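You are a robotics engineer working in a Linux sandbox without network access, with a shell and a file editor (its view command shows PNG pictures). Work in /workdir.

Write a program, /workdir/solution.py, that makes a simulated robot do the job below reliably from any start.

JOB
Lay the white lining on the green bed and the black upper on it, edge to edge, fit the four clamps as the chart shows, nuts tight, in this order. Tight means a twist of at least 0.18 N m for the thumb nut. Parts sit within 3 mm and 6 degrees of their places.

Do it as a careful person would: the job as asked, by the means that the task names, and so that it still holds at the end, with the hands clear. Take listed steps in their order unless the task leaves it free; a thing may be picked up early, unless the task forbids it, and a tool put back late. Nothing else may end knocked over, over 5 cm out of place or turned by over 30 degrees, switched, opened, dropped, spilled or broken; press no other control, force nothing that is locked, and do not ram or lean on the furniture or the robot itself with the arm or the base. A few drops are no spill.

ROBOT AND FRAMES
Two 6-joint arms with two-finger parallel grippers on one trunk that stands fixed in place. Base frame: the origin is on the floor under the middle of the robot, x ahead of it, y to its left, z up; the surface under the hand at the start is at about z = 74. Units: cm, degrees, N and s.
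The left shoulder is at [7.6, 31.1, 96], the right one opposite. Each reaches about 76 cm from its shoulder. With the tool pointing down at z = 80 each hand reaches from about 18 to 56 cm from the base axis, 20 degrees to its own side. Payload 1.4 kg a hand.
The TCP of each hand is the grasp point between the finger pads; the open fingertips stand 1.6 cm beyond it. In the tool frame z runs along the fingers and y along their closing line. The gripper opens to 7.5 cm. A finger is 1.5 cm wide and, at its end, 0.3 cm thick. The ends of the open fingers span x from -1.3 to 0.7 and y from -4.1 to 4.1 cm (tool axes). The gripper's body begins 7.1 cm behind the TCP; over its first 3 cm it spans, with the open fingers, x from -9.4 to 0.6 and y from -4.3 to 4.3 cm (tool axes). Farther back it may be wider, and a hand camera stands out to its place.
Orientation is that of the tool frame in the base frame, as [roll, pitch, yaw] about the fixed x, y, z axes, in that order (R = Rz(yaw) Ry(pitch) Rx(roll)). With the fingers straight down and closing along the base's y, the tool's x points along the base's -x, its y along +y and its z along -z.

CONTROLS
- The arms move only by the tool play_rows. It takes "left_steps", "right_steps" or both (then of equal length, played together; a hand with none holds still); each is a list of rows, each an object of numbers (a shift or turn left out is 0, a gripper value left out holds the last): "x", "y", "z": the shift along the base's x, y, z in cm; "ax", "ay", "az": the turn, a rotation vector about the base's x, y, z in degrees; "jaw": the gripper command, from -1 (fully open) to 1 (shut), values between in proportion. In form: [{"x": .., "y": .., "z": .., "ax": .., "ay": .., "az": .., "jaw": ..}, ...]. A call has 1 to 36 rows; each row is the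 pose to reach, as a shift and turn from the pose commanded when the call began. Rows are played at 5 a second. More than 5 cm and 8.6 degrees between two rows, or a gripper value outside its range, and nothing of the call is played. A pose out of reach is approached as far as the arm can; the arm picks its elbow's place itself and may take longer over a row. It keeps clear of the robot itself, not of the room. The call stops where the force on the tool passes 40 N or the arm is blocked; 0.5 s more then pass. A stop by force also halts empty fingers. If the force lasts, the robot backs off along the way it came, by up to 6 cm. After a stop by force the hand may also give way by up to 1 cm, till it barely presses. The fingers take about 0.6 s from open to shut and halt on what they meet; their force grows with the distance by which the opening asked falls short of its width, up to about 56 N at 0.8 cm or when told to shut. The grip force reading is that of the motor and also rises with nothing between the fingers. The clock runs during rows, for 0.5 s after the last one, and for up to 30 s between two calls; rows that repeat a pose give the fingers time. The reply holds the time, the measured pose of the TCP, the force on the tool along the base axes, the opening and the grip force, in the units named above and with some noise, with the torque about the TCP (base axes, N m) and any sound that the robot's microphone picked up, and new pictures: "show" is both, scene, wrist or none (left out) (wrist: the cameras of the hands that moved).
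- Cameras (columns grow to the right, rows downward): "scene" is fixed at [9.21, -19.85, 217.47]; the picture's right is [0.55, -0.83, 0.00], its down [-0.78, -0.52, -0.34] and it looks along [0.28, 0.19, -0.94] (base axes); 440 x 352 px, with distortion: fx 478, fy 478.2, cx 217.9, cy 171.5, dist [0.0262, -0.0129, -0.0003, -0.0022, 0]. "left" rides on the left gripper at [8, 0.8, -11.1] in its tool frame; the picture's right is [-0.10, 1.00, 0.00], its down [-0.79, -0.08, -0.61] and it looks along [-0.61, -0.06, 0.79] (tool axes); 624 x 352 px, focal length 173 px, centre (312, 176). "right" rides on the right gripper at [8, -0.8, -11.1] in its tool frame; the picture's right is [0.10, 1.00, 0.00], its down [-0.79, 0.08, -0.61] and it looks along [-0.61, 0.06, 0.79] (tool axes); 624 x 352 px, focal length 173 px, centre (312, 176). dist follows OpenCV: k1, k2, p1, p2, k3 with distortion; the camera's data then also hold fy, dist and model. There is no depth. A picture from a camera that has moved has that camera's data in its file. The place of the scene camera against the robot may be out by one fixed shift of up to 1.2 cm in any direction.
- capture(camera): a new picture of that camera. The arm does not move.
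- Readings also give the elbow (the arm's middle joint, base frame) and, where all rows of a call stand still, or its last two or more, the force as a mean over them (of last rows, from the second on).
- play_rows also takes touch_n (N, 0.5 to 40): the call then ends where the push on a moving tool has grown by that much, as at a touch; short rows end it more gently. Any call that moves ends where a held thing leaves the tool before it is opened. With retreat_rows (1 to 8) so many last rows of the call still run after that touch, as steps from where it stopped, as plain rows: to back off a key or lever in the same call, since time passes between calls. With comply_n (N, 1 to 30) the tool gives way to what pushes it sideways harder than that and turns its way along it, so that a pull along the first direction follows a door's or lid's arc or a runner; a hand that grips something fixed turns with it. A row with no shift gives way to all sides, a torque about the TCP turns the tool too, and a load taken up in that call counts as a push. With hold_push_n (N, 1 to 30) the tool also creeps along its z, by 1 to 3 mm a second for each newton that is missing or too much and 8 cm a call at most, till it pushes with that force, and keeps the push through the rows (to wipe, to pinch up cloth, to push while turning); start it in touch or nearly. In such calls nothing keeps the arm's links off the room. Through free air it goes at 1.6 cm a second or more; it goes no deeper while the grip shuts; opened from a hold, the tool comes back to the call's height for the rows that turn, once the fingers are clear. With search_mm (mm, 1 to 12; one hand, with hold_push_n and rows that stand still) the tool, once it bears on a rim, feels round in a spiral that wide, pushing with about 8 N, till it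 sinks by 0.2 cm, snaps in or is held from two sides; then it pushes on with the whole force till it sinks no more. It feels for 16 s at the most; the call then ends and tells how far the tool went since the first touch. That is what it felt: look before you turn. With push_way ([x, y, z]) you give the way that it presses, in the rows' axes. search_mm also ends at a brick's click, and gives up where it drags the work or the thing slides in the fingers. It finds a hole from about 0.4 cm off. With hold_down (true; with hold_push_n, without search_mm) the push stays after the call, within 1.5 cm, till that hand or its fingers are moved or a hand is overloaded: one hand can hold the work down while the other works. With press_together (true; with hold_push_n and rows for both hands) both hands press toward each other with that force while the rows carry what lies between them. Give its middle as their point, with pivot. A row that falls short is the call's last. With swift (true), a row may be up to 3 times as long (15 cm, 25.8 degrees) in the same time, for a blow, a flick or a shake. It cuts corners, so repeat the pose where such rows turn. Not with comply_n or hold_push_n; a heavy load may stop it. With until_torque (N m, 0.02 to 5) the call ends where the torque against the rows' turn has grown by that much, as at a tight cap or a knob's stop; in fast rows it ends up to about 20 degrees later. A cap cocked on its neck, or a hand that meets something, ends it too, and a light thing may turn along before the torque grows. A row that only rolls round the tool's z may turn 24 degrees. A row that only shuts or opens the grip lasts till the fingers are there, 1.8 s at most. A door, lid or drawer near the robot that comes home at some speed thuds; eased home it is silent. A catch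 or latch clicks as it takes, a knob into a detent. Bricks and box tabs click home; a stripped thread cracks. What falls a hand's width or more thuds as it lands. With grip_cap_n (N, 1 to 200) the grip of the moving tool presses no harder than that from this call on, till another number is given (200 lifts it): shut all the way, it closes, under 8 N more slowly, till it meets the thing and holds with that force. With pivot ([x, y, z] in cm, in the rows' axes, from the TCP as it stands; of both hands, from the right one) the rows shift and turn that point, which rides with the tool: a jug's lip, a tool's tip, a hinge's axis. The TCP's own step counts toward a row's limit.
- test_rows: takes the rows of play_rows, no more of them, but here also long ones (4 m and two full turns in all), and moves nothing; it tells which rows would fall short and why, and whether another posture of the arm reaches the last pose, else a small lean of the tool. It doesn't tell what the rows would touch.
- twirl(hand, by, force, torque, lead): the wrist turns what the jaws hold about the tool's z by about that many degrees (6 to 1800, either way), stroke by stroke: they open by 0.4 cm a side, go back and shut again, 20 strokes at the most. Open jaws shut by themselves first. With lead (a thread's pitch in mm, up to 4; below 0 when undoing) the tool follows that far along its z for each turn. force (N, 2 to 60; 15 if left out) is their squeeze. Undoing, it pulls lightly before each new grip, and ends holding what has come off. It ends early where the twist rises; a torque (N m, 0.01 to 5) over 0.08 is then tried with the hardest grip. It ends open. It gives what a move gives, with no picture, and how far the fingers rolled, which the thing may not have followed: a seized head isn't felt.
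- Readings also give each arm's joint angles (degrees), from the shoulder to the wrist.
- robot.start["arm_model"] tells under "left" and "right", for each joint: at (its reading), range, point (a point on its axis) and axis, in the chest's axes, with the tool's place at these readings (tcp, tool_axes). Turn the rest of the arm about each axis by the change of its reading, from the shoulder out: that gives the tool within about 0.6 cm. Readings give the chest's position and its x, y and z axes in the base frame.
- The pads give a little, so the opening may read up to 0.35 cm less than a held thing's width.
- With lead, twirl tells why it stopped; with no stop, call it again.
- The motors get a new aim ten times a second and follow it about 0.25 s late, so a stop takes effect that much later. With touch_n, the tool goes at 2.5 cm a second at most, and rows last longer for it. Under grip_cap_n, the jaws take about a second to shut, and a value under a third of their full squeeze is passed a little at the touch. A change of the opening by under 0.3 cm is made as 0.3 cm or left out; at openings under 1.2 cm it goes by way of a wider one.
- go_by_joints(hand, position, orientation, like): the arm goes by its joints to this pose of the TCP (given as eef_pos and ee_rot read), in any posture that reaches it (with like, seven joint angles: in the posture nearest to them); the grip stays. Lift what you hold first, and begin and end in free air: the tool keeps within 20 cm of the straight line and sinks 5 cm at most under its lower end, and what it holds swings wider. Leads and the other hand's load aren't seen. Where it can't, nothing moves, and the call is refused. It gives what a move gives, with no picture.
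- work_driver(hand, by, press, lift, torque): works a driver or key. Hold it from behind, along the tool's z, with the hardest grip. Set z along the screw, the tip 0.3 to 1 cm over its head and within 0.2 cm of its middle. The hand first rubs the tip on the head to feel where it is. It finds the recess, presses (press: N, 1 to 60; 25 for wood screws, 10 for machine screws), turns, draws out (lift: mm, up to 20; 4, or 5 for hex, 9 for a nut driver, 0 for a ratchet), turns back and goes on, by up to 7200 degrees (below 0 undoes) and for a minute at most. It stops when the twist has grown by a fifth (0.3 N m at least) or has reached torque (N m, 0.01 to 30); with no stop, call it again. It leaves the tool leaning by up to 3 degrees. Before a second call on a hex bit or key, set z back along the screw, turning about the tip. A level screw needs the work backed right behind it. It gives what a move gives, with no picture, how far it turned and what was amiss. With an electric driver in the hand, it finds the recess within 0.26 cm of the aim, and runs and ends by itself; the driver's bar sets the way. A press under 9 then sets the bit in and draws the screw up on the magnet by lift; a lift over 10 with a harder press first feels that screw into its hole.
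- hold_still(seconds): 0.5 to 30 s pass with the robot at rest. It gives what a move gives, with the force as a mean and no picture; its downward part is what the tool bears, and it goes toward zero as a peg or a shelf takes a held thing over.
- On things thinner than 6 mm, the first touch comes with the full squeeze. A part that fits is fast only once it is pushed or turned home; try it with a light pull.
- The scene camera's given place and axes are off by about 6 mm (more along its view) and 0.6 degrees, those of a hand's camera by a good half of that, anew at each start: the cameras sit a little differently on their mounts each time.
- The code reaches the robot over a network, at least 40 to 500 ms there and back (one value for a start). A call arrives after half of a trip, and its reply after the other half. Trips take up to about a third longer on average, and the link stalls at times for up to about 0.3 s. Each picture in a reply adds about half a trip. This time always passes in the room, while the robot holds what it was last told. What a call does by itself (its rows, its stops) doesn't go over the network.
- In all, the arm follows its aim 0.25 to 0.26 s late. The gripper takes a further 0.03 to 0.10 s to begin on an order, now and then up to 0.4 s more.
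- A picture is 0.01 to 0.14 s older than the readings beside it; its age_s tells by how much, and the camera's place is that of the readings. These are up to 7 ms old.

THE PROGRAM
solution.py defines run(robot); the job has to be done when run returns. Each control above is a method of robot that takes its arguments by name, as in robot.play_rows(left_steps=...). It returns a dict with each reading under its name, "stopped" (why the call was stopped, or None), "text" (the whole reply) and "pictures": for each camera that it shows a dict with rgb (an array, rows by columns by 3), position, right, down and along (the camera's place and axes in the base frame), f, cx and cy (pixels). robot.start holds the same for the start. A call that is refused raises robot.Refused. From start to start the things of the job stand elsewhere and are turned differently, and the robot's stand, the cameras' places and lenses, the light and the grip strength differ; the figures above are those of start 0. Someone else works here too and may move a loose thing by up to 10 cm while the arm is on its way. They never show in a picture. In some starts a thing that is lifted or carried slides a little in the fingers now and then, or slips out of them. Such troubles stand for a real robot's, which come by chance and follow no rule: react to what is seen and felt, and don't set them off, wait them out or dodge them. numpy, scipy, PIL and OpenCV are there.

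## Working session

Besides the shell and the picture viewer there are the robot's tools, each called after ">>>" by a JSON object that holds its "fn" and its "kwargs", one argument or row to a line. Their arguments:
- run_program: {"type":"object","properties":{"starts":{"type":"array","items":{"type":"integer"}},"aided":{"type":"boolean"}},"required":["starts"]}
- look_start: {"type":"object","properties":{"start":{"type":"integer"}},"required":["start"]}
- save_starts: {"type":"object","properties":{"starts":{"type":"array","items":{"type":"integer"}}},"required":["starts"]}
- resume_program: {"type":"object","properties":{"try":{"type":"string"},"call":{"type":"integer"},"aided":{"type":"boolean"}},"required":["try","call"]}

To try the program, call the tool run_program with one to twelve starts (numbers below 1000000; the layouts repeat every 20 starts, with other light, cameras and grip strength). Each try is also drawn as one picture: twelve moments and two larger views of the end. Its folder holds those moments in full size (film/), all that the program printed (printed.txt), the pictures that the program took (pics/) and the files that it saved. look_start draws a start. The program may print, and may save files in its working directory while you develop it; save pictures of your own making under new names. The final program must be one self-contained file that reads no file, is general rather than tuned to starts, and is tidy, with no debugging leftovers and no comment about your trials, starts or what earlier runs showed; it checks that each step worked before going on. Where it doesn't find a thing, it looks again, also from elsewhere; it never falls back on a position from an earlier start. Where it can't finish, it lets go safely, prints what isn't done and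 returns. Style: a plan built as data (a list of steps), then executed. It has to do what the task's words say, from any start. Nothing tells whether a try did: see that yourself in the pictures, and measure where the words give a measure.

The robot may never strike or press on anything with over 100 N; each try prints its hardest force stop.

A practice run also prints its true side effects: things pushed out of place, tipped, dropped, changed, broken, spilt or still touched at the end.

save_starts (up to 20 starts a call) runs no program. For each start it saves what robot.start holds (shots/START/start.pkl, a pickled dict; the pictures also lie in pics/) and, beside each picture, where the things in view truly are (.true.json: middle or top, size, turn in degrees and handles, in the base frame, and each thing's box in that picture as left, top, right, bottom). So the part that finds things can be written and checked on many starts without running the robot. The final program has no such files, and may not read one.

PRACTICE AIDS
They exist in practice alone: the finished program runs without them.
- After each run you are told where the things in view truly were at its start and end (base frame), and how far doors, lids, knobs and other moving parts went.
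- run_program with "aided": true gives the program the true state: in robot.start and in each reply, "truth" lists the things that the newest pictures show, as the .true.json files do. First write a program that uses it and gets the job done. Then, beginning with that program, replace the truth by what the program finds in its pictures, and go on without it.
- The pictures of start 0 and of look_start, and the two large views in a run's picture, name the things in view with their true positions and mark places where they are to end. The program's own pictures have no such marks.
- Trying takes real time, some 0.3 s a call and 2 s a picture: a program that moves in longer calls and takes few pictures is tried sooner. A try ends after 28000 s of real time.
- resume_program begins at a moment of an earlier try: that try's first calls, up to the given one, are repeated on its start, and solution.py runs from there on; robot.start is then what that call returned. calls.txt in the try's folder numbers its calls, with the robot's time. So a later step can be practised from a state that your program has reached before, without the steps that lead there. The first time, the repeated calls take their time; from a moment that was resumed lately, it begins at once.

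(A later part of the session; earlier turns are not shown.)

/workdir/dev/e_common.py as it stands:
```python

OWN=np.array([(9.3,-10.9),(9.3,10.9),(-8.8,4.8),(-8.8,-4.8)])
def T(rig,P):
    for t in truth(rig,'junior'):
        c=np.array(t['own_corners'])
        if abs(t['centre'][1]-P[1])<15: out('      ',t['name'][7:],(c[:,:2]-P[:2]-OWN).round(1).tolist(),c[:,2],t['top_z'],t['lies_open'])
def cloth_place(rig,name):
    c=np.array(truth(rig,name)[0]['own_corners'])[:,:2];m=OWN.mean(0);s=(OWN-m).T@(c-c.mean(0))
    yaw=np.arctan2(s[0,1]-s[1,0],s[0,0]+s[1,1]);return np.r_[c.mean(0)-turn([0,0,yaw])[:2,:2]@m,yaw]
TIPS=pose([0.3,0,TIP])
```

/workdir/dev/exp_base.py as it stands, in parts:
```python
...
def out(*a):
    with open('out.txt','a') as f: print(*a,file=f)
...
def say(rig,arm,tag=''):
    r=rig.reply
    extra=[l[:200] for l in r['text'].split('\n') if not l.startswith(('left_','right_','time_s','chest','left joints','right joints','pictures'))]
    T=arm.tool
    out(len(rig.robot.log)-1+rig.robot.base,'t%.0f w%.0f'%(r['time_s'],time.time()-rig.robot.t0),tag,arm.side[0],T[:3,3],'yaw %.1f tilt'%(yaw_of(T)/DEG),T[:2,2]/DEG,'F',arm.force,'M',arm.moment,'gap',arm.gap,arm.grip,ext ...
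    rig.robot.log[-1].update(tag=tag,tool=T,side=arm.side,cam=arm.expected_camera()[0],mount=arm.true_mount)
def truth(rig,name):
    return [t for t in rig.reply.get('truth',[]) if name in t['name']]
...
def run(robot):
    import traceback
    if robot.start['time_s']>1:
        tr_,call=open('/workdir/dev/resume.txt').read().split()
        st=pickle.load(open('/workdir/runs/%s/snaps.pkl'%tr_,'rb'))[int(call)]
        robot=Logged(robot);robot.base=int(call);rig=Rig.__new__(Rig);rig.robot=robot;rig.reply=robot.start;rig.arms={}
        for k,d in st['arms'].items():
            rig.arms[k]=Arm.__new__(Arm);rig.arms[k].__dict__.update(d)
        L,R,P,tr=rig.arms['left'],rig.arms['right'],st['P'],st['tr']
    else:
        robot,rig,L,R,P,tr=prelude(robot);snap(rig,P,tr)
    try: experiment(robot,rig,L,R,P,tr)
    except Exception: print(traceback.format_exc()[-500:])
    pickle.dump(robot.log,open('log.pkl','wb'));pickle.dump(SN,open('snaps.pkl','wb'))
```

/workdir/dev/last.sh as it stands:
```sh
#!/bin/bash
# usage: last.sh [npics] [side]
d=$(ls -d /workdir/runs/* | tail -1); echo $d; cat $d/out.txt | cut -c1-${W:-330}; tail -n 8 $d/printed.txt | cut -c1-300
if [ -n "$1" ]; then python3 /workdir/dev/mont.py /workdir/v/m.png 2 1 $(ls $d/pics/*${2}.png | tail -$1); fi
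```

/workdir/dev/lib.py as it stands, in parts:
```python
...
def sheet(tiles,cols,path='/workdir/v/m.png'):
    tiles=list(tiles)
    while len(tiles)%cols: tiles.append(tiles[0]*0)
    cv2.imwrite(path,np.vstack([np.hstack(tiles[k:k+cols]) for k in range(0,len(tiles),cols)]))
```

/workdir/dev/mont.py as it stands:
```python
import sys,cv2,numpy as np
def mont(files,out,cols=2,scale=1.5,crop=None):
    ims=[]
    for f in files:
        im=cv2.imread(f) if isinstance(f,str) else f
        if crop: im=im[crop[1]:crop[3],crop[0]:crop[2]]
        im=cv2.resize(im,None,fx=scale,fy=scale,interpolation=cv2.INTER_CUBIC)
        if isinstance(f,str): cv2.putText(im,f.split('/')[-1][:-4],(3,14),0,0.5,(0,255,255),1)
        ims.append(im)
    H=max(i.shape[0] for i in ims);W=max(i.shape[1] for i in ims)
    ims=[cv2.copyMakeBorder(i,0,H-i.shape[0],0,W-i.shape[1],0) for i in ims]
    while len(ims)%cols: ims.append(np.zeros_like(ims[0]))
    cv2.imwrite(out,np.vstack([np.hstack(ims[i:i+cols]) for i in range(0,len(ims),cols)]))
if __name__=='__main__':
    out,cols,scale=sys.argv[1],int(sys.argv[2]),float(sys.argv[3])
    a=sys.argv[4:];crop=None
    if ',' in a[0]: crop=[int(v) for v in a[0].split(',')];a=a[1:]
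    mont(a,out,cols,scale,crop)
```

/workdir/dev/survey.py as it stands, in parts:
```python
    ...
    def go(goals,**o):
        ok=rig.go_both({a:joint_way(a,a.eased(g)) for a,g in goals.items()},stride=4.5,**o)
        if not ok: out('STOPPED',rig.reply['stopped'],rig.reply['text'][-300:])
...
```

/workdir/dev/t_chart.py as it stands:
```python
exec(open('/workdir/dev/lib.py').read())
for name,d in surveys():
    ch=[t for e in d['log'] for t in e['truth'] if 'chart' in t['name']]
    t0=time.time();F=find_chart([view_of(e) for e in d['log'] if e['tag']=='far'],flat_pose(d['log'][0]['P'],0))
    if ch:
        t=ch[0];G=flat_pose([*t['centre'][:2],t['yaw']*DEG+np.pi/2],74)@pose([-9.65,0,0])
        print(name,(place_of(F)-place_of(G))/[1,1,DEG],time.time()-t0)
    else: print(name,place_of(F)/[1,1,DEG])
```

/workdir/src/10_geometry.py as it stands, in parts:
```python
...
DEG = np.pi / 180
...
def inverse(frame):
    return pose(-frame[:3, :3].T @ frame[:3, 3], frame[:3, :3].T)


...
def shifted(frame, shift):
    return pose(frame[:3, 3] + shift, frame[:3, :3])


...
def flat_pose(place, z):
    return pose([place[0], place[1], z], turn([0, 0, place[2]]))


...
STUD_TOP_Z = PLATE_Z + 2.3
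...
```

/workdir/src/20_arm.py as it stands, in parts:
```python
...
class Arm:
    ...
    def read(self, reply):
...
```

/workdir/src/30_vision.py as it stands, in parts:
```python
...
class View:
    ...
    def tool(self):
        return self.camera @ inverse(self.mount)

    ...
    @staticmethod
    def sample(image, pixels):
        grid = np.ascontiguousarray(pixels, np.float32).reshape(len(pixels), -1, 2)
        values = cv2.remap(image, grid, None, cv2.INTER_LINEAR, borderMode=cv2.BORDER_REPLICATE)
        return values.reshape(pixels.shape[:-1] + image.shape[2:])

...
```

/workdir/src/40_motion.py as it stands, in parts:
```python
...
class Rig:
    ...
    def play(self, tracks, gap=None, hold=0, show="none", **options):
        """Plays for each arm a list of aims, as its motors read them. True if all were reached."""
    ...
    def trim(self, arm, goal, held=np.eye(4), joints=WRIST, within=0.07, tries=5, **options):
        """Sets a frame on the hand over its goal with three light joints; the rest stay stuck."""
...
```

View /workdir/v/m.png

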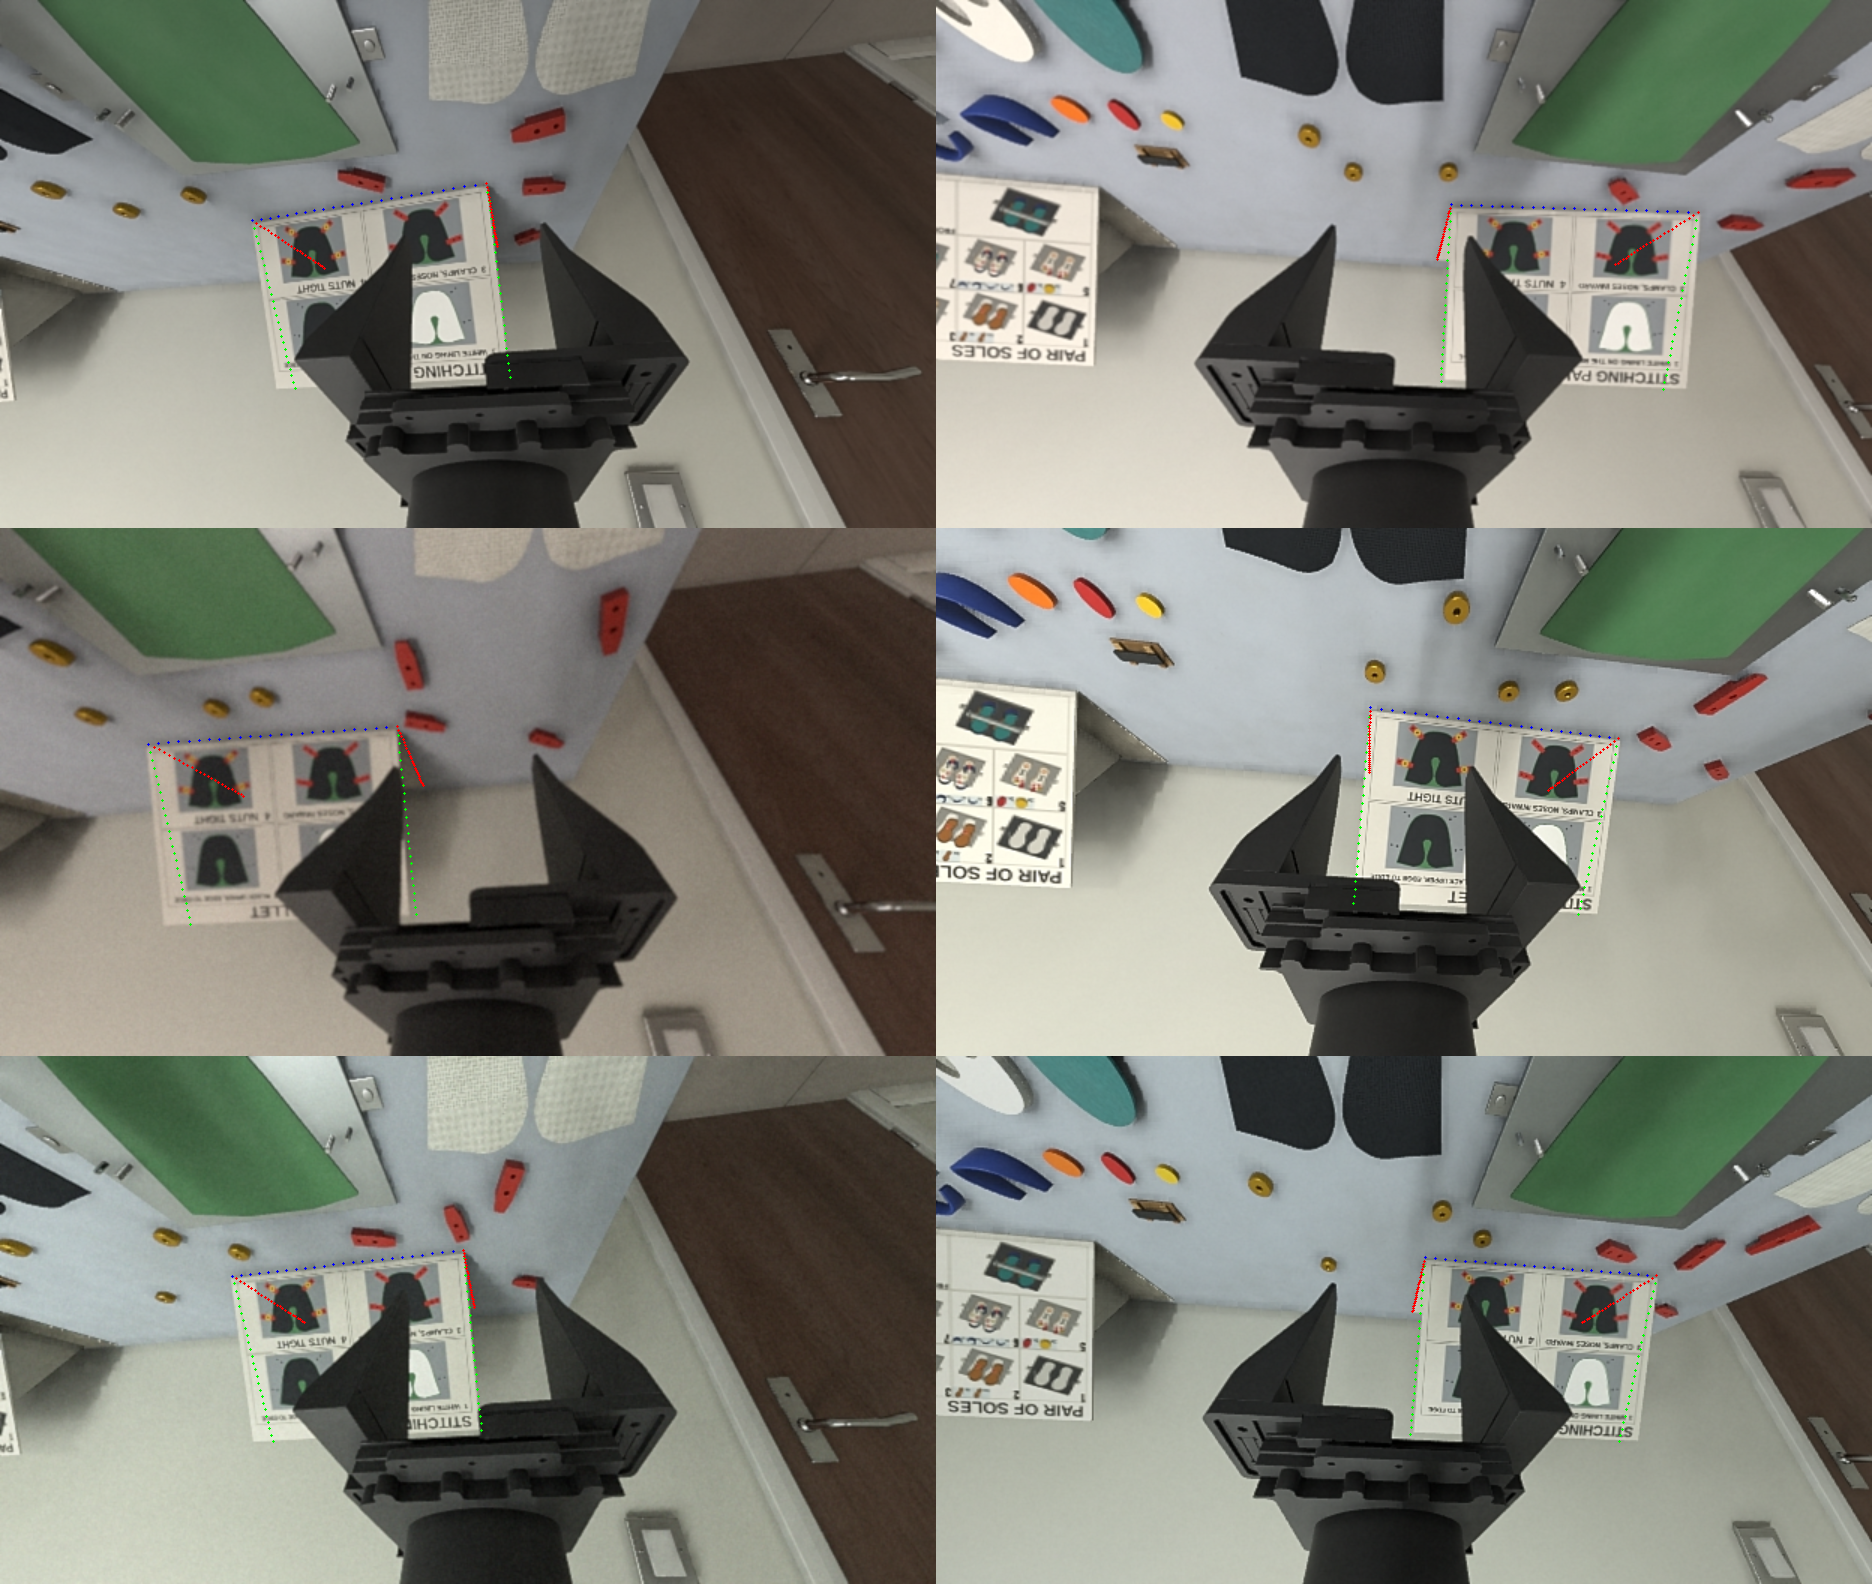

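```bash
cd /workdir && python3 - <<'E'
p='/workdir/src/30_vision.py';s=open(p).read()
s=s.replace('''    def sample(image, pixels):
''','''    def sample(image, pixels):
        if not pixels.size:
            return np.zeros(pixels.shape[:-1] + image.shape[2:])
''')
open(p,'w').write(s)
E
python3 dev/t_plate.py
```

```text
('far', np.str_('L')) 23 px mean -0.02 sd 0.36 inl 0.92 cm mean -0.021 sd 0.067
('far', np.str_('R')) 23 px mean 0.21 sd 0.15 inl 0.97 cm mean 0.047 sd 0.038
('far', np.str_('heel')) 48 px mean -0.08 sd 0.17 inl 0.90 cm mean -0.017 sd 0.028
('far', np.str_('toe')) 29 px mean -0.06 sd 0.21 inl 0.92 cm mean -0.005 sd 0.021
('near', np.str_('L')) 13 px mean -0.34 sd 0.67 inl 0.84 cm mean -0.048 sd 0.099
('near', np.str_('R')) 15 px mean -1.29 sd 0.47 inl 0.91 cm mean -0.170 sd 0.105
```

```bash
cd /workdir
sed -i 's/rig.arms\[k\].__dict__.update(d)$/rig.arms[k].__dict__.update(d);rig.arms[k].measure_links()/' dev/exp_base.py
cat > dev/e11.py <<'E'

def near(rig,n,p): return min(truth(rig,n),key=lambda t:np.linalg.norm(np.array(t['centre'][:2])-p[:2]))
def experiment(robot,rig,L,R,P,tr):
    a=L;H=tr['H'];seat=tr['seat'];stud=np.array([45.8,10.85])
    def N(tag):
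        say(rig,a,tag);t=near(rig,'nut',a.tool[:3,3]);out('     nut',np.array(t['centre'][:2])-stud,t['centre'][2]-0.7,t['tilt'],t['yaw'],'held',(a.tool@H)[:3,3]-seat[:3,3])
    for off in (0.45,0.33,0.24,0.16,0.08):
        S=shifted(seat,[off,0,0])
        goal=lambda z,d=0:shifted(S,[0,0,z])@flat_pose([0,0,d*DEG],0)@inverse(H)
        rig.go(a,goal(STUD_TOP_Z+1.5),goal(STUD_TOP_Z+0.6));rig.trim(a,S,H,within=0.05);say(rig,a,'hover %.2f'%off)
        rig.play({a:[shifted(a.aim,[0,0,-k*0.4]) for k in range(1,5)]},hold=2,show='wrist');N('down')
        rig.go(a,*[goal(STUD_TOP_Z-0.9,-d) for d in range(7,92,7)],pressing=True,show='wrist');N('turned')
        z0=a.tool[2,3]
        rig.go(a,goal(STUD_TOP_Z+1.2,-91),stride=0.5,pressing=True,hold=2,show='wrist');N('pulled')
        if a.tool[2,3]-z0<0.5: out('ENGAGED',off);break
E
echo "021_start0 110" > dev/resume.txt; python3 build.py 50 dev/exp_base.py dev/e_common.py dev/e11.py
```

```text
(no output)
```

>>> {"fn": "resume_program", "kwargs": {
  "try": "021_start0",
  "call": 110,
  "aided": true
}}

```text
start 0: the program ran to its end; ended at 269 s after 18 calls; force stops 0; side effects: pallet nut3 is still touched; picture: runs/029_start0/film.png
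truly, at the start (base frame, cm): junior lining middle [40.2, 31.0, 74.1], its own corners [[48.5, 20.1, 74.1], [48.5, 41.9, 74.1], [30.4, 35.8, 74.1], [30.4, 26.2, 74.1]], 100% lying open; junior upper middle [40.2, -32.0, 74.2], its own corners [[48.5, -42.9, 74.2], [48.5, -21.1, 74.2], [30.4, -27.2, 74.2], [30.4, -36.8, 74.2]], 100% lying open; finger clamp middle [55.5, 37.9, 74.8], turned -83.0 degrees; finger clamp middle [68.3, 33.4, 74.8], turned -142.0 degrees; finger clamp middle [62.4, 7.2, 74.8], turned 144.0 degrees; finger clamp middle [54.7, 21.6, 74.8], turned -54.0 degrees; thumb nut middle [55.5, -23.7, 74.7], turned -59.0 degrees; thumb nut middle [59.7, -44.7, 74.7], turned -146.0 degrees; thumb nut middle [64.9, -9.4, 74.7], turned -104.0 degrees; thumb nut middle [52.1, -35.3, 74.7], turned 144.0 degrees
truly, at the end (base frame, cm): junior lining middle [43.4, -0.9, 75.2], its own corners [[51.6, -11.9, 75.2], [51.4, 10.3, 75.2], [33.6, 3.5, 75.2], [33.8, -5.5, 75.2]], 100% lying open; junior upper middle [43.6, -1.0, 75.5], its own corners [[51.8, -11.9, 75.5], [51.9, 10.0, 75.5], [34.0, 3.6, 75.6], [33.8, -5.6, 75.7]], 100% lying open; finger clamp middle [45.8, 11.0, 75.6], turned 102.0 degrees; finger clamp middle [68.3, 33.4, 74.8], turned -142.0 degrees; finger clamp middle [62.4, 7.2, 74.8], turned 144.0 degrees; finger clamp middle [54.7, 21.6, 74.8], turned -54.0 degrees; thumb nut middle [55.5, -23.7, 74.7], turned -59.0 degrees; thumb nut middle [59.7, -44.7, 74.7], turned -146.0 degrees; thumb nut middle [64.9, -9.4, 74.7], turned -104.0 degrees; thumb nut middle [45.8, 10.9, 77.7], turned -119.0 degrees; left insole middle [39.4, -53.6, 75.2], turned -90.0 degrees; insole rest middle [39.3, -53.7, 74.5], turned -90.0 degrees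; chart middle [78.1, 4.1, 87.3], turned -90.0 degrees; side pad middle [54.5, -53.5, 74.4], turned -90.0 degrees; left midsole middle [39.4, -63.4, 74.7], turned -90.0 degrees; ball pad middle [54.5, -59.0, 74.4], turned -90.0 degrees
```

```bash
cd /workdir; dev/last.sh
```

```text
/workdir/runs/029_start0
116 t247 w10 hover 0.45 l [46.02 10.35 79.06] yaw 78.8 tilt [-0.02 -0.89] F [-3.8  1.5  0.5] M [-0.03  0.06  0.03] gap 2.4 55.8 
117 t249 w15 down l [45.98 10.36 78.89] yaw 78.6 tilt [-0.04 -0.88] F [-0.54  0.86  7.87] M [0.25 0.11 0.04] gap 2.4 56.1 
     nut [0.3  0.05] 77.2 0 -27.0 held [ 0.35  0.04 77.02]
118 t252 w23 turned l [45.23 10.58 78.92] yaw -11.4 tilt [-1.62  0.03] F [-7.6  4.3  3.1] M [-0.05 -0.08  0.08] gap 2.4 55.9 
     nut [-0.1  -0.45] 77.2 1 -117.0 held [ 0.13  0.14 77.05]
119 t254 w27 pulled l [45.52 10.63 80.02] yaw -12.1 tilt [-1.08  0.45] F [ 0.41  0.42 -3.67] M [-0.06 -0.05  0.01] gap 2.4 56.0 
     nut [ 0.3  -0.35] 78.2 0 -118.0 held [ 0.44  0.2  78.16]
125 t262 w43 hover 0.33 l [45.9  10.25 79.12] yaw 79.2 tilt [ 0.36 -0.18] F [ 5.8 -1.3  0.3] M [-0.08  0.09 -0.09] gap 2.4 56.1 
126 t264 w46 down l [45.64 10.36 78.68] yaw 79.2 tilt [-0.26 -0.24] F [-3.19  1.39  6.81] M [ 0.05 -0.33  0.05] gap 2.4 56.3 
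     nut [0.   0.05] 77.0 0 -27.0 held [-0.    0.05 76.82]
127 t267 w53 turned l [45.26 11.02 78.69] yaw -11.6 tilt [-1.65  0.81] F [-6.9  4.1  2.9] M [-0.01 -0.1   0.08] gap 2.4 55.9 
     nut [0.   0.05] 77.0 0 -119.0 held [ 0.16  0.6  76.82]
128 t269 w57 pulled l [45.21 11.   78.85] yaw -11.7 tilt [-1.78  0.97] F [-4.55  5.24 -9.57] M [-0.42  0.06  0.1 ] gap 2.4 55.9 
     nut [0.   0.05] 77.0 0 -119.0 held [ 0.1   0.59 76.98]
ENGAGED 0.33
```

```bash
cd /workdir
cat runs/014_start0/out.txt | cut -c1-200 | head -40; python3 - <<'E'
import pickle
for r in ('009','010','011','012','014','015','016'):
    try: L=pickle.load(open(f'/workdir/runs/{r}_start0/log.pkl','rb'))
    except Exception as e: print(r,e);continue
    print(r,[(i,e.get('tag','')[:6],list(e['r']['pictures'])) for i,e in enumerate(L) if e['r'].get('pictures') and i])
E
```

```text
49 t101 w6 above r [ 31.97 -31.98  76.24] yaw 89.5 tilt [-0.48  0.42] F [-1.4 -0.4  4.3] M [ 0.    0.07 -0.03] gap 4.01 0.0 
50 t103 w13 push r [ 32.05 -32.01  75.88] yaw 89.5 tilt [-0.38  0.32] F [-2.11 -0.4   9.23] M [0.12 0.   0.08] gap 3.98 0.1 
51 t109 w36 pinch r [ 32.74 -32.11  75.91] yaw 90.2 tilt [ 0.91 -0.96] F [-1.15  0.06 10.43] M [ 0.25  0.03 -0.02] gap 0.38 15.5 
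       upper [[-1.4, -0.3], [-1.0, -0.7], [-0.0, -1.0], [-0.4, 1.0]] [74.2 74.2 74.5 74.2] 75.4 1.0
52 t112 w45 lift r [ 48.23 -31.77  92.71] yaw 90.4 tilt [32.43  0.25] F [-2.6  0.5  0.3] M [0.03 0.14 0.04] gap 0.36 13.9 
53 t115 w56 over r [52.28 -0.5  92.96] yaw 90.3 tilt [32.65  0.1 ] F [-6.69 -7.69 -2.51] M [0.09 0.02 0.08] gap 0.36 13.7 
       lining [[-0.2, -0.5], [-0.5, -0.0], [-0.1, -0.9], [0.1, -0.1]] [75.2 75.2 75.2 75.2] 75.9 1.0
       upper [[1.7, 2.0], [3.5, -0.8], [17.2, -1.3], [16.0, 2.1]] [76.1 77.3 89.6 90.1] 92.4 0.35
SNAP 53
54 t118 w66 taut [-0.04  0.2  -0.1 ] r [43.44 -0.68 86.78] yaw 89.8 tilt [28.86  0.  ] F [ 5.4  7.5 -1.3] M [-0.12  0.06  0.04] gap 0.36 14.2 
       lining [[-0.2, -0.5], [-0.5, -0.0], [-0.1, -0.9], [0.1, -0.1]] [75.2 75.2 75.2 75.2] 75.9 1.0
       upper [[1.2, -1.0], [2.3, -0.4], [8.3, -1.4], [7.2, 1.6]] [75.  75.1 83.6 84.2] 86.2 0.82
55 t121 w75 down r [37.54 -0.26 78.39] yaw 89.6 tilt [16.47  0.26] F [-4.1 -5.7  2.9] M [ 0.07 -0.16  0.  ] gap 0.36 14.4 
       lining [[-0.3, -0.5], [-0.5, -0.1], [-0.2, -0.8], [-0.1, -0.2]] [75.2 75.2 75.2 75.2] 75.3 1.0
       upper [[-0.4, -0.9], [1.2, -1.4], [2.6, -1.2], [1.5, 1.2]] [75.5 75.5 75.4 76.1] 77.9 1.0
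SNAP 55
   REL [ 0.79 -0.86] -4.812004741036355
57 t126 w88 over r [51.27  0.25 93.24] yaw 88.1 tilt [41.67  8.79] F [5.76 6.07 0.1 ] M [0.01 0.13 0.01] gap 0.36 13.3 
58 t129 w98 taut [0.09 0.2  0.16] r [42.45 -0.59 86.53] yaw 85.1 tilt [40.4  11.85] F [ 3.9  4.1 -2.2] M [-0.09  0.1   0.12] gap 0.36 13.7 
       lining [[-0.2, -0.5], [-0.5, -0.1], [-0.2, -0.8], [-0.0, -0.1]] [75.2 75.2 75.2 75.2] 75.7 1.0
       upper [[3.2, 2.4], [-1.0, 2.3], [7.6, -1.3], [7.3, 2.0]] [74.7 75.5 84.  83. ] 86.3 0.81
59 t131 w106 down r [36.46 -1.09 78.1 ] yaw 86.8 tilt [31.26 16.35] F [ 2.   3.3 -1.9] M [-0.15 -0.02 -0.02] gap 0.36 14.3 
       lining [[-0.3, -0.5], [-0.5, -0.1], [-0.2, -0.8], [-0.1, -0.2]] [75.2 75.2 75.2 75.2] 75.3 1.0
       upper [[1.1, 2.0], [-1.9, 1.7], [1.4, -1.3], [2.2, 0.8]] [75.5 75.4 75.9 75.8] 78.1 1.0
SNAP 59
   REL [0.02 2.15] 7.427307580825569
61 t136 w118 over r [51.25 -1.62 93.13] yaw 87.3 tilt [32.81 -1.03] F [-6.22 -6.17 -1.39] M [-0.01 -0.07 -0.01] gap 0.36 13.8 
62 t139 w127 taut [ 0.01  0.09 -0.08] r [42.37 -1.44 86.77] yaw 87.1 tilt [28.7  -1.21] F [4.3 3.5 0.7] M [-0.12  0.02  0.02] gap 0.36 13.6 
       lining [[-0.3, -0.5], [-0.5, -0.1], [-0.2, -0.8], [-0.0, -0.2]] [75.2 75.2 75.2 75.2] 75.7 1.0
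       upper [[-0.5, -2.8], [2.3, -2.3], [7.5, -2.2], [6.1, 0.9]] [75.3 75.  83.7 84.4] 86.1 0.81
63 t142 w137 down r [36.47 -0.9  78.29] yaw 87.1 tilt [16.3  -0.71] F [-3.  -3.8  1.6] M [ 0.05 -0.1   0.03] gap 0.36 13.9 
       lining [[-0.3, -0.5], [-0.5, -0.1], [-0.3, -0.8], [-0.1, -0.2]] [75.2 75.2 75.2 75.2] 75.3 1.0
       upper [[-2.2, -2.0], [0.7, -3.0], [2.2, -2.0], [0.6, 0.7]] [77.9 75.5 75.4 76. ] 77.9 0.98
SNAP 63
   REL [-0.37 -2.2 ] -8.453352230387804
65 t147 w151 over r [51.36  0.26 93.17] yaw 85.5 tilt [44.32 11.05] F [ 5.45  5.42 -0.67] M [-0.08  0.07 -0.07] gap 0.36 13.0 
66 t150 w161 taut [0.11 0.13 0.11] r [42.48 -0.6  86.58] yaw 85.9 tilt [40.45 12.55] F [ 1.   0.5 -2.6] M [0.04 0.   0.07] gap 0.36 13.2 
       lining [[-0.3, -0.5], [-0.5, -0.1], [-0.2, -0.8], [-0.1, -0.1]] [75.2 75.2 75.2 75.2] 75.7 1.0
       upper [[3.1, 1.9], [-0.6, 2.0], [7.7, -1.3], [7.5, 2.0]] [74.7 75.4 84.  83.1] 86.3 0.79
67 t153 w172 down r [36.42 -1.17 78.22] yaw 85.5 tilt [33.99 19.14] F [0.1 1.2 2.9] M [-0.11 -0.06  0.  ] gap 0.36 13.6 
009 []
010 [(6, '', ['left']), (12, '', ['left']), (18, '', ['left'])]
011 []
012 [(1, '', ['left']), (10, '', ['left']), (14, 'pinch', ['right']), (16, 'over', ['right']), (17, 'touch', ['right']), (18, 'down', ['right']), (20, 'look', ['right']), (28, '', ['right']), (36, '', ['right'])]
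014 [(3, 'pinch', ['right']), (5, 'over', ['right']), (6, 'taut [', ['right']), (7, 'down', ['right']), (10, 'taut [', ['right']), (11, 'down', ['right']), (14, 'taut [', ['right']), (15, 'down', ['right']), (18, 'taut [', ['right']), (19, 'down', ['right']), (20, 'open', ['right']), (21, 'look', ['right'])]
015 [(3, 'pinch', ['right']), (5, 'over', ['right']), (6, 'taut [', ['right']), (7, 'down', ['right']), (10, 'taut [', ['right']), (11, 'down', ['right']), (14, 'taut [', ['right']), (15, 'down', ['right']), (18, 'taut [', ['right']), (19, 'down', ['right']), (20, 'open', ['right']), (21, 'look', ['right'])]
016 [(2, '', ['right']), (3, 'look', ['right'])]
```

```bash
cd /workdir && grep -A2 " down \|REL\|look" runs/015_start0/out.txt | grep -v "SNAP\|over\|^--" | cut -c1-160; python3 - <<'E'
exec(open('/workdir/dev/lib.py').read())
L=pickle.load(open('/workdir/runs/015_start0/log.pkl','rb'));M=pickle.load(open('/workdir/runs/016_start0/log.pkl','rb'));K=pickle.load(open('/workdir/runs/012_start0/log.pkl','rb'))
ims=[L[i]['r']['pictures']['right']['rgb'] for i in (7,11,15)]+[M[3]['r']['pictures']['right']['rgb'],K[1]['r']['pictures']['left']['rgb'],K[10]['r']['pictures']['left']['rgb']]
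sheet([cv2.resize(i[:,:,::-1],None,fx=1.5,fy=1.5,interpolation=cv2.INTER_CUBIC) for i in ims],2)
E
```

```text
55 t121 w90 down r [37.58 -0.31 78.38] yaw 89.6 tilt [16.56  0.06] F [-2.2 -3.3  2.4] M [ 0.06 -0.15 -0.01] gap 0.36 14.3 
       lining [[-0.3, -0.4], [-0.5, -0.0], [-0.2, -0.8], [-0.1, -0.2]] [75.2 75.2 75.2 75.2] 75.3 1.0
       upper [[-0.5, -1.1], [1.3, -1.6], [2.7, -1.3], [1.5, 1.2]] [75.5 75.4 75.4 76.2] 77.9 1.0
   REL [ 0.79 -1.16] -5.346584188054776
58 t128 w120 taut [-0.17  0.17 -0.15] r [42.69 -0.34 86.83] yaw 95.0 tilt [28.63  2.73] F [ 4.5  5.1 -1.4] M [-0.03  0.03  0.06] gap 0.36 13.9 
59 t131 w139 down r [36.67 -0.59 78.32] yaw 95.2 tilt [16.31  1.54] F [-1.1 -1.9  1.1] M [ 0.01 -0.15  0.01] gap 0.36 14.2 
       lining [[-0.3, -0.5], [-0.5, -0.0], [-0.2, -0.8], [-0.1, -0.2]] [75.2 75.2 75.2 75.2] 75.3 1.0
       upper [[-0.3, -0.0], [-0.6, -0.5], [1.5, -1.8], [1.0, 0.7]] [75.5 75.5 75.4 76.1] 77.8 1.0
   REL [-0.05  0.  ] 0.29307973874824345
62 t138 w171 taut [0.09 0.16 0.02] r [42.48 -0.29 86.67] yaw 95.0 tilt [28.4   2.43] F [2.9 0.3 1.1] M [-0.05  0.15  0.1 ] gap 0.36 13.7 
63 t141 w186 down r [36.68 -0.46 78.32] yaw 94.8 tilt [16.12  1.53] F [-4.8 -6.8  2.1] M [ 0.12 -0.1   0.07] gap 0.36 13.9 
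       lining [[-0.3, -0.5], [-0.6, -0.0], [-0.3, -0.8], [-0.1, -0.2]] [75.2 75.2 75.2 75.2] 75.3 1.0
       upper [[-0.5, -0.2], [-0.3, -0.6], [1.7, -1.7], [0.9, 0.9]] [75.5 75.5 75.4 76.2] 77.8 1.0
   REL [ 0.05 -0.15] -1.3062077309565363
66 t148 w217 taut [0.06 0.21 0.03] r [42.44 -0.4  86.66] yaw 96.3 tilt [28.31  3.17] F [ 3.5  4.1 -1.1] M [-0.04  0.07  0.05] gap 0.36 13.4 
67 t151 w228 down r [36.64 -0.68 78.38] yaw 96.1 tilt [16.06  1.93] F [-2.8 -3.7  2.4] M [ 0.04 -0.18  0.03] gap 0.36 13.8 
       lining [[-0.4, -0.5], [-0.6, -0.0], [-0.3, -0.8], [-0.2, -0.2]] [75.2 75.2 75.2 75.2] 75.3 1.0
       upper [[-0.5, -0.3], [-0.5, -0.7], [1.7, -1.9], [1.0, 0.7]] [75.5 75.5 75.4 76. ] 77.8 1.0
   REL [-0.   -0.25] -0.5138497163541422
68 t153 w236 open r [34.69 -1.17 77.48] yaw 95.9 tilt [14.48  0.65] F [ 5.2  5.3 -0.4] M [-0.02  0.15  0.1 ] gap 4.03 0.1 
       lining [[-1.0, -0.5], [-1.3, -0.2], [-1.0, -0.9], [-0.9, -0.4]] [75.2 75.2 75.2 75.2] 75.5 1.0
69 t154 w242 look r [41.59 -0.29 86.69] yaw 96.3 tilt [-0.07 -0.05] F [-7.  -6.4 -0.8] M [ 0.02 -0.12 -0.03] gap 4.03 0.1 
       lining [[-1.0, -0.5], [-1.3, -0.2], [-1.0, -0.9], [-0.8, -0.4]] [75.2 75.2 75.2 75.2] 75.6 1.0
       upper [[-0.6, -0.5], [-1.2, -0.6], [-0.7, -1.3], [-0.7, -0.9]] [75.5 75.5 75.7 75.8] 76.3 1.0
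```

View /workdir/v/m.png

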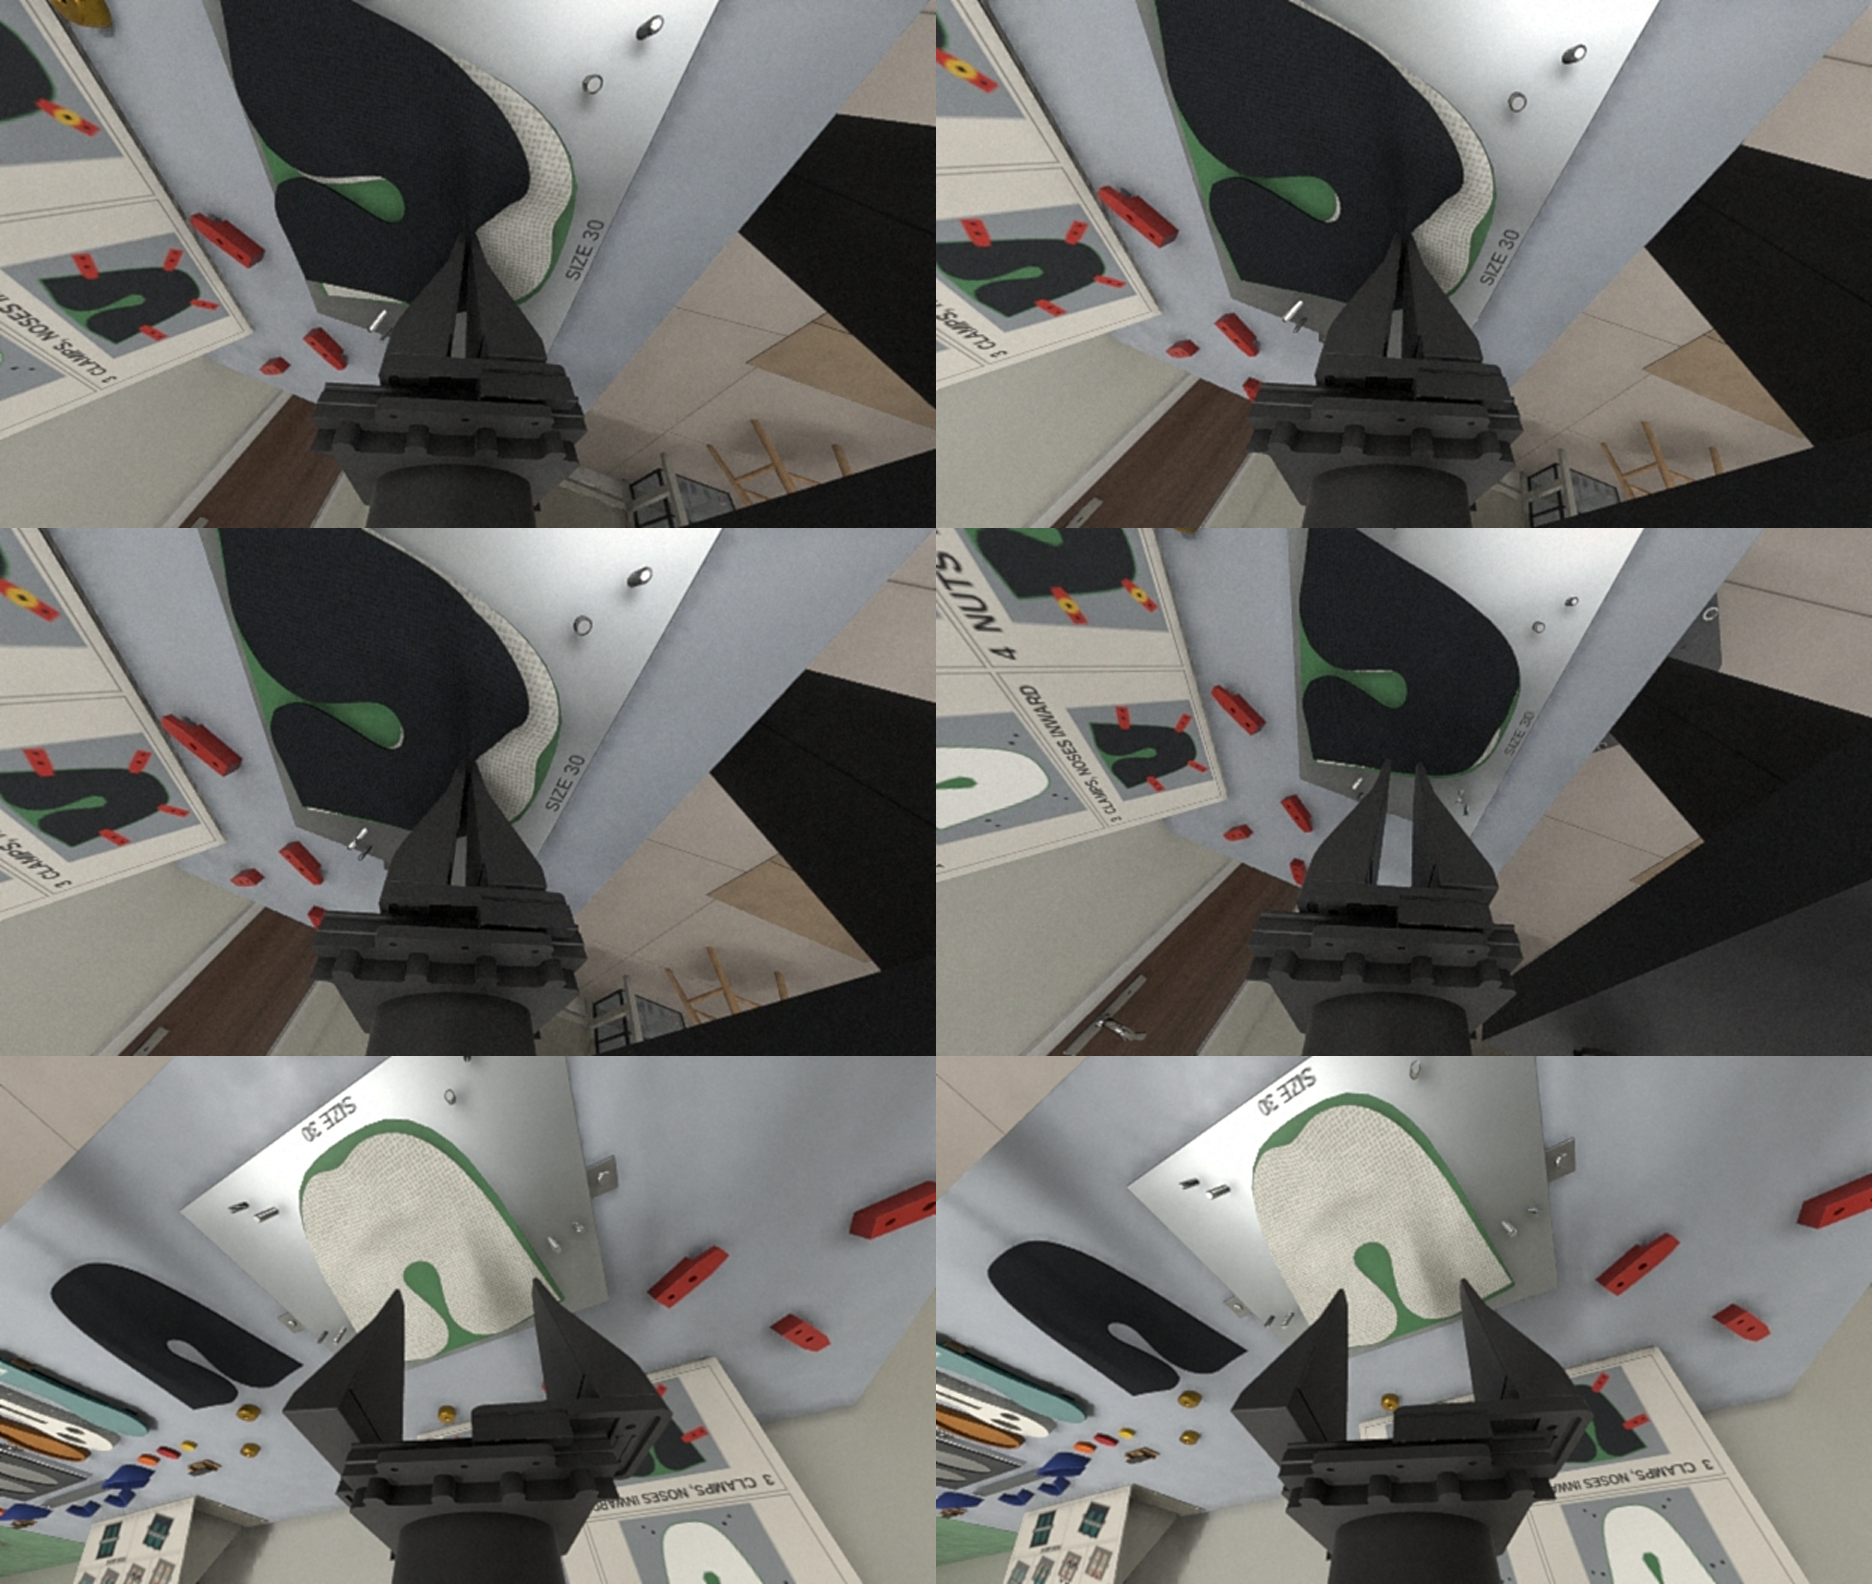

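```bash
cd /workdir && cat dev/e4.py; cut -c1-170 runs/012_start0/out.txt | head -32
```

```text
def experiment(robot,rig,L,R,P,tr):
    rec=[]
    rng=np.random.default_rng(0)
    tg={L:tool_pose([44,10,82],-40*DEG),R:tool_pose([34,-12,82],40*DEG)}
    rig.go_both({a:[g] for a,g in tg.items()})
    q={a:a.solve(a.aim,a.joints,a.chain)[0] for a in(L,R)}
    steps=[0.15]*10+[-0.15]*14+[0.4]*6+[-0.4]*6+[1.5,1.5,-1.5,-1.5,1.5,-1.5,3,-3,3,-3]
    for s in steps:
        for a in(L,R): q[a]=q[a]+s*DEG*np.array([1,1,-1,1,1,1])
        rig.play({a:[a.chain(q[a])[0]] for a in(L,R)},hold=0)
        rec.append((s,[((q[a])/DEG,a.joints/DEG,a.force) for a in(L,R)]))
    pickle.dump(rec,open('rec.pkl','wb'))
place [ 0.   -0.39] -0.2336644280976646
40 t86 w11 press l [47.1  -0.94 77.25] yaw -18.6 tilt [ 4.97 -3.46] F [ 6.3 -2.5 -0.7] M [0.05 0.07 0.  ] gap 6.96 0.2 
46 t92 w29 drag err [-0.03  0.  ] 0.1 l [47.12 -0.52 77.73] yaw -18.5 tilt [ 4.5  -3.27] F [-8.5  6.9  2.2] M [ 0.02 -0.15 -0.02] gap 6.58 0.1 
       lining [[-0.2, -0.5], [-0.5, -0.0], [-0.1, -0.9], [0.1, -0.1]] [75.2 75.2 75.2 75.2] 75.9 1.0
SNAP 48
49 t101 w40 above r [ 34.15 -32.02  76.17] yaw 89.7 tilt [-0.37  0.34] F [-0.7 -1.3  2.2] M [ 0.02  0.09 -0.05] gap 4.51 0.0 
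50 t103 w46 push r [ 34.15 -32.02  75.92] yaw 89.7 tilt [-0.47  0.34] F [-1.53 -0.58  8.34] M [0.18 0.02 0.01] gap 4.51 0.1 
51 t109 w66 pinch r [ 34.6  -32.17  75.89] yaw 90.3 tilt [ 0.42 -0.84] F [-2.66 -0.04 10.56] M [0.18 0.07 0.04] gap 0.38 17.9 
       upper [[-0.9, 0.3], [-1.4, -0.2], [0.7, -1.3], [0.6, 1.0]] [74.2 74.2 74.2 74.2] 75.9 0.98
52 t112 w75 lift r [ 48.27 -31.72  91.36] yaw 90.1 tilt [28.2   0.35] F [1.8 0.  0.2] M [0.04 0.23 0.08] gap 0.38 18.3 
53 t115 w89 over r [52.64 -0.45 92.  ] yaw 90.1 tilt [28.58  0.14] F [-7.9  -8.27 -2.12] M [0.07 0.04 0.07] gap 0.38 17.3 
       lining [[-0.2, -0.5], [-0.5, -0.0], [-0.1, -0.9], [0.1, -0.1]] [75.2 75.2 75.2 75.2] 75.9 1.0
       upper [[1.9, 1.4], [4.4, -0.1], [17.9, -1.1], [15.9, 2.5]] [77.1 78.9 87.3 87.8] 91.6 0.38
SNAP 53
54 t117 w99 touch r [48.76 -0.7  86.22] yaw 90.0 tilt [24.53 -0.07] F [ 6.7  4.2 -0.2] M [-0.12  0.03  0.02] gap 0.38 16.9 
       lining [[-0.2, -0.5], [-0.5, -0.0], [-0.1, -0.9], [0.1, -0.1]] [75.2 75.2 75.2 75.2] 75.9 1.0
       upper [[3.1, -0.3], [3.6, -0.6], [13.9, -1.3], [12.6, 1.5]] [74.6 75.1 81.5 81.7] 85.8 0.55
55 t119 w112 down r [40.37 -0.81 78.  ] yaw 90.0 tilt [ 0.52 -0.61] F [ 4.5  3.6 -1.7] M [-0.07 -0.06  0.05] gap 0.36 17.0 
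       lining [[-2.3, -0.4], [-2.6, -0.2], [-2.3, -0.9], [-2.1, -0.3]] [75.2 75.2 74.9 75.1] 75.8 1.0
       upper [[1.1, -0.6], [1.3, -1.1], [3.4, -1.5], [2.8, 0.7]] [75.2 75.2 75.4 75.9] 77.6 1.0
SNAP 55
56 t121 w116 open r [40.3  -0.64 78.13] yaw 89.8 tilt [ 0.43 -0.22] F [ 5.46  5.06 -1.4 ] M [-0.06 -0.03  0.03] gap 2.47 0.0 
57 t122 w119 look r [42.65 -0.3  86.72] yaw 89.8 tilt [0.11 0.13] F [-6.8 -6.4 -1.1] M [ 0.01 -0.1  -0.05] gap 2.47 0.1 
       lining [[-2.3, -0.4], [-2.6, -0.2], [-2.2, -0.9], [-2.1, -0.3]] [75.2 75.2 74.9 75.1] 75.8 1.0
       upper [[1.5, -1.1], [2.3, -0.9], [2.3, -0.5], [2.0, 0.1]] [75.1 75.2 75.7 75.8] 76.2 1.0
SNAP 57
place [ 2.03 -0.61] -2.3280414434048864
59 t127 w130 press r [48.32 -1.42 77.14] yaw 16.9 tilt [3.13 2.09] F [-6.2 -2.8  3.7] M [-0.06 -0.08 -0.06] gap 6.98 0.0 
64 t133 w150 drag err [0.16 0.23] 0.1 r [46.21 -0.83 77.11] yaw 19.2 tilt [ 0.6  -0.07] F [-8.7 -5.3  3.9] M [ 0.   -0.14  0.  ] gap 6.98 0.0 
       lining [[-4.6, -0.1], [-4.9, 0.1], [-4.5, -0.7], [-4.4, -0.0]] [75.2 75.2 74.6 74.8] 75.7 1.0
       upper [[-0.9, -0.8], [-0.1, -0.5], [-0.1, -0.3], [-0.3, 0.3]] [75.3 75.3 75.7 75.8] 76.2 1.0
place [-0.35 -0.34] -2.025823363978119
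```

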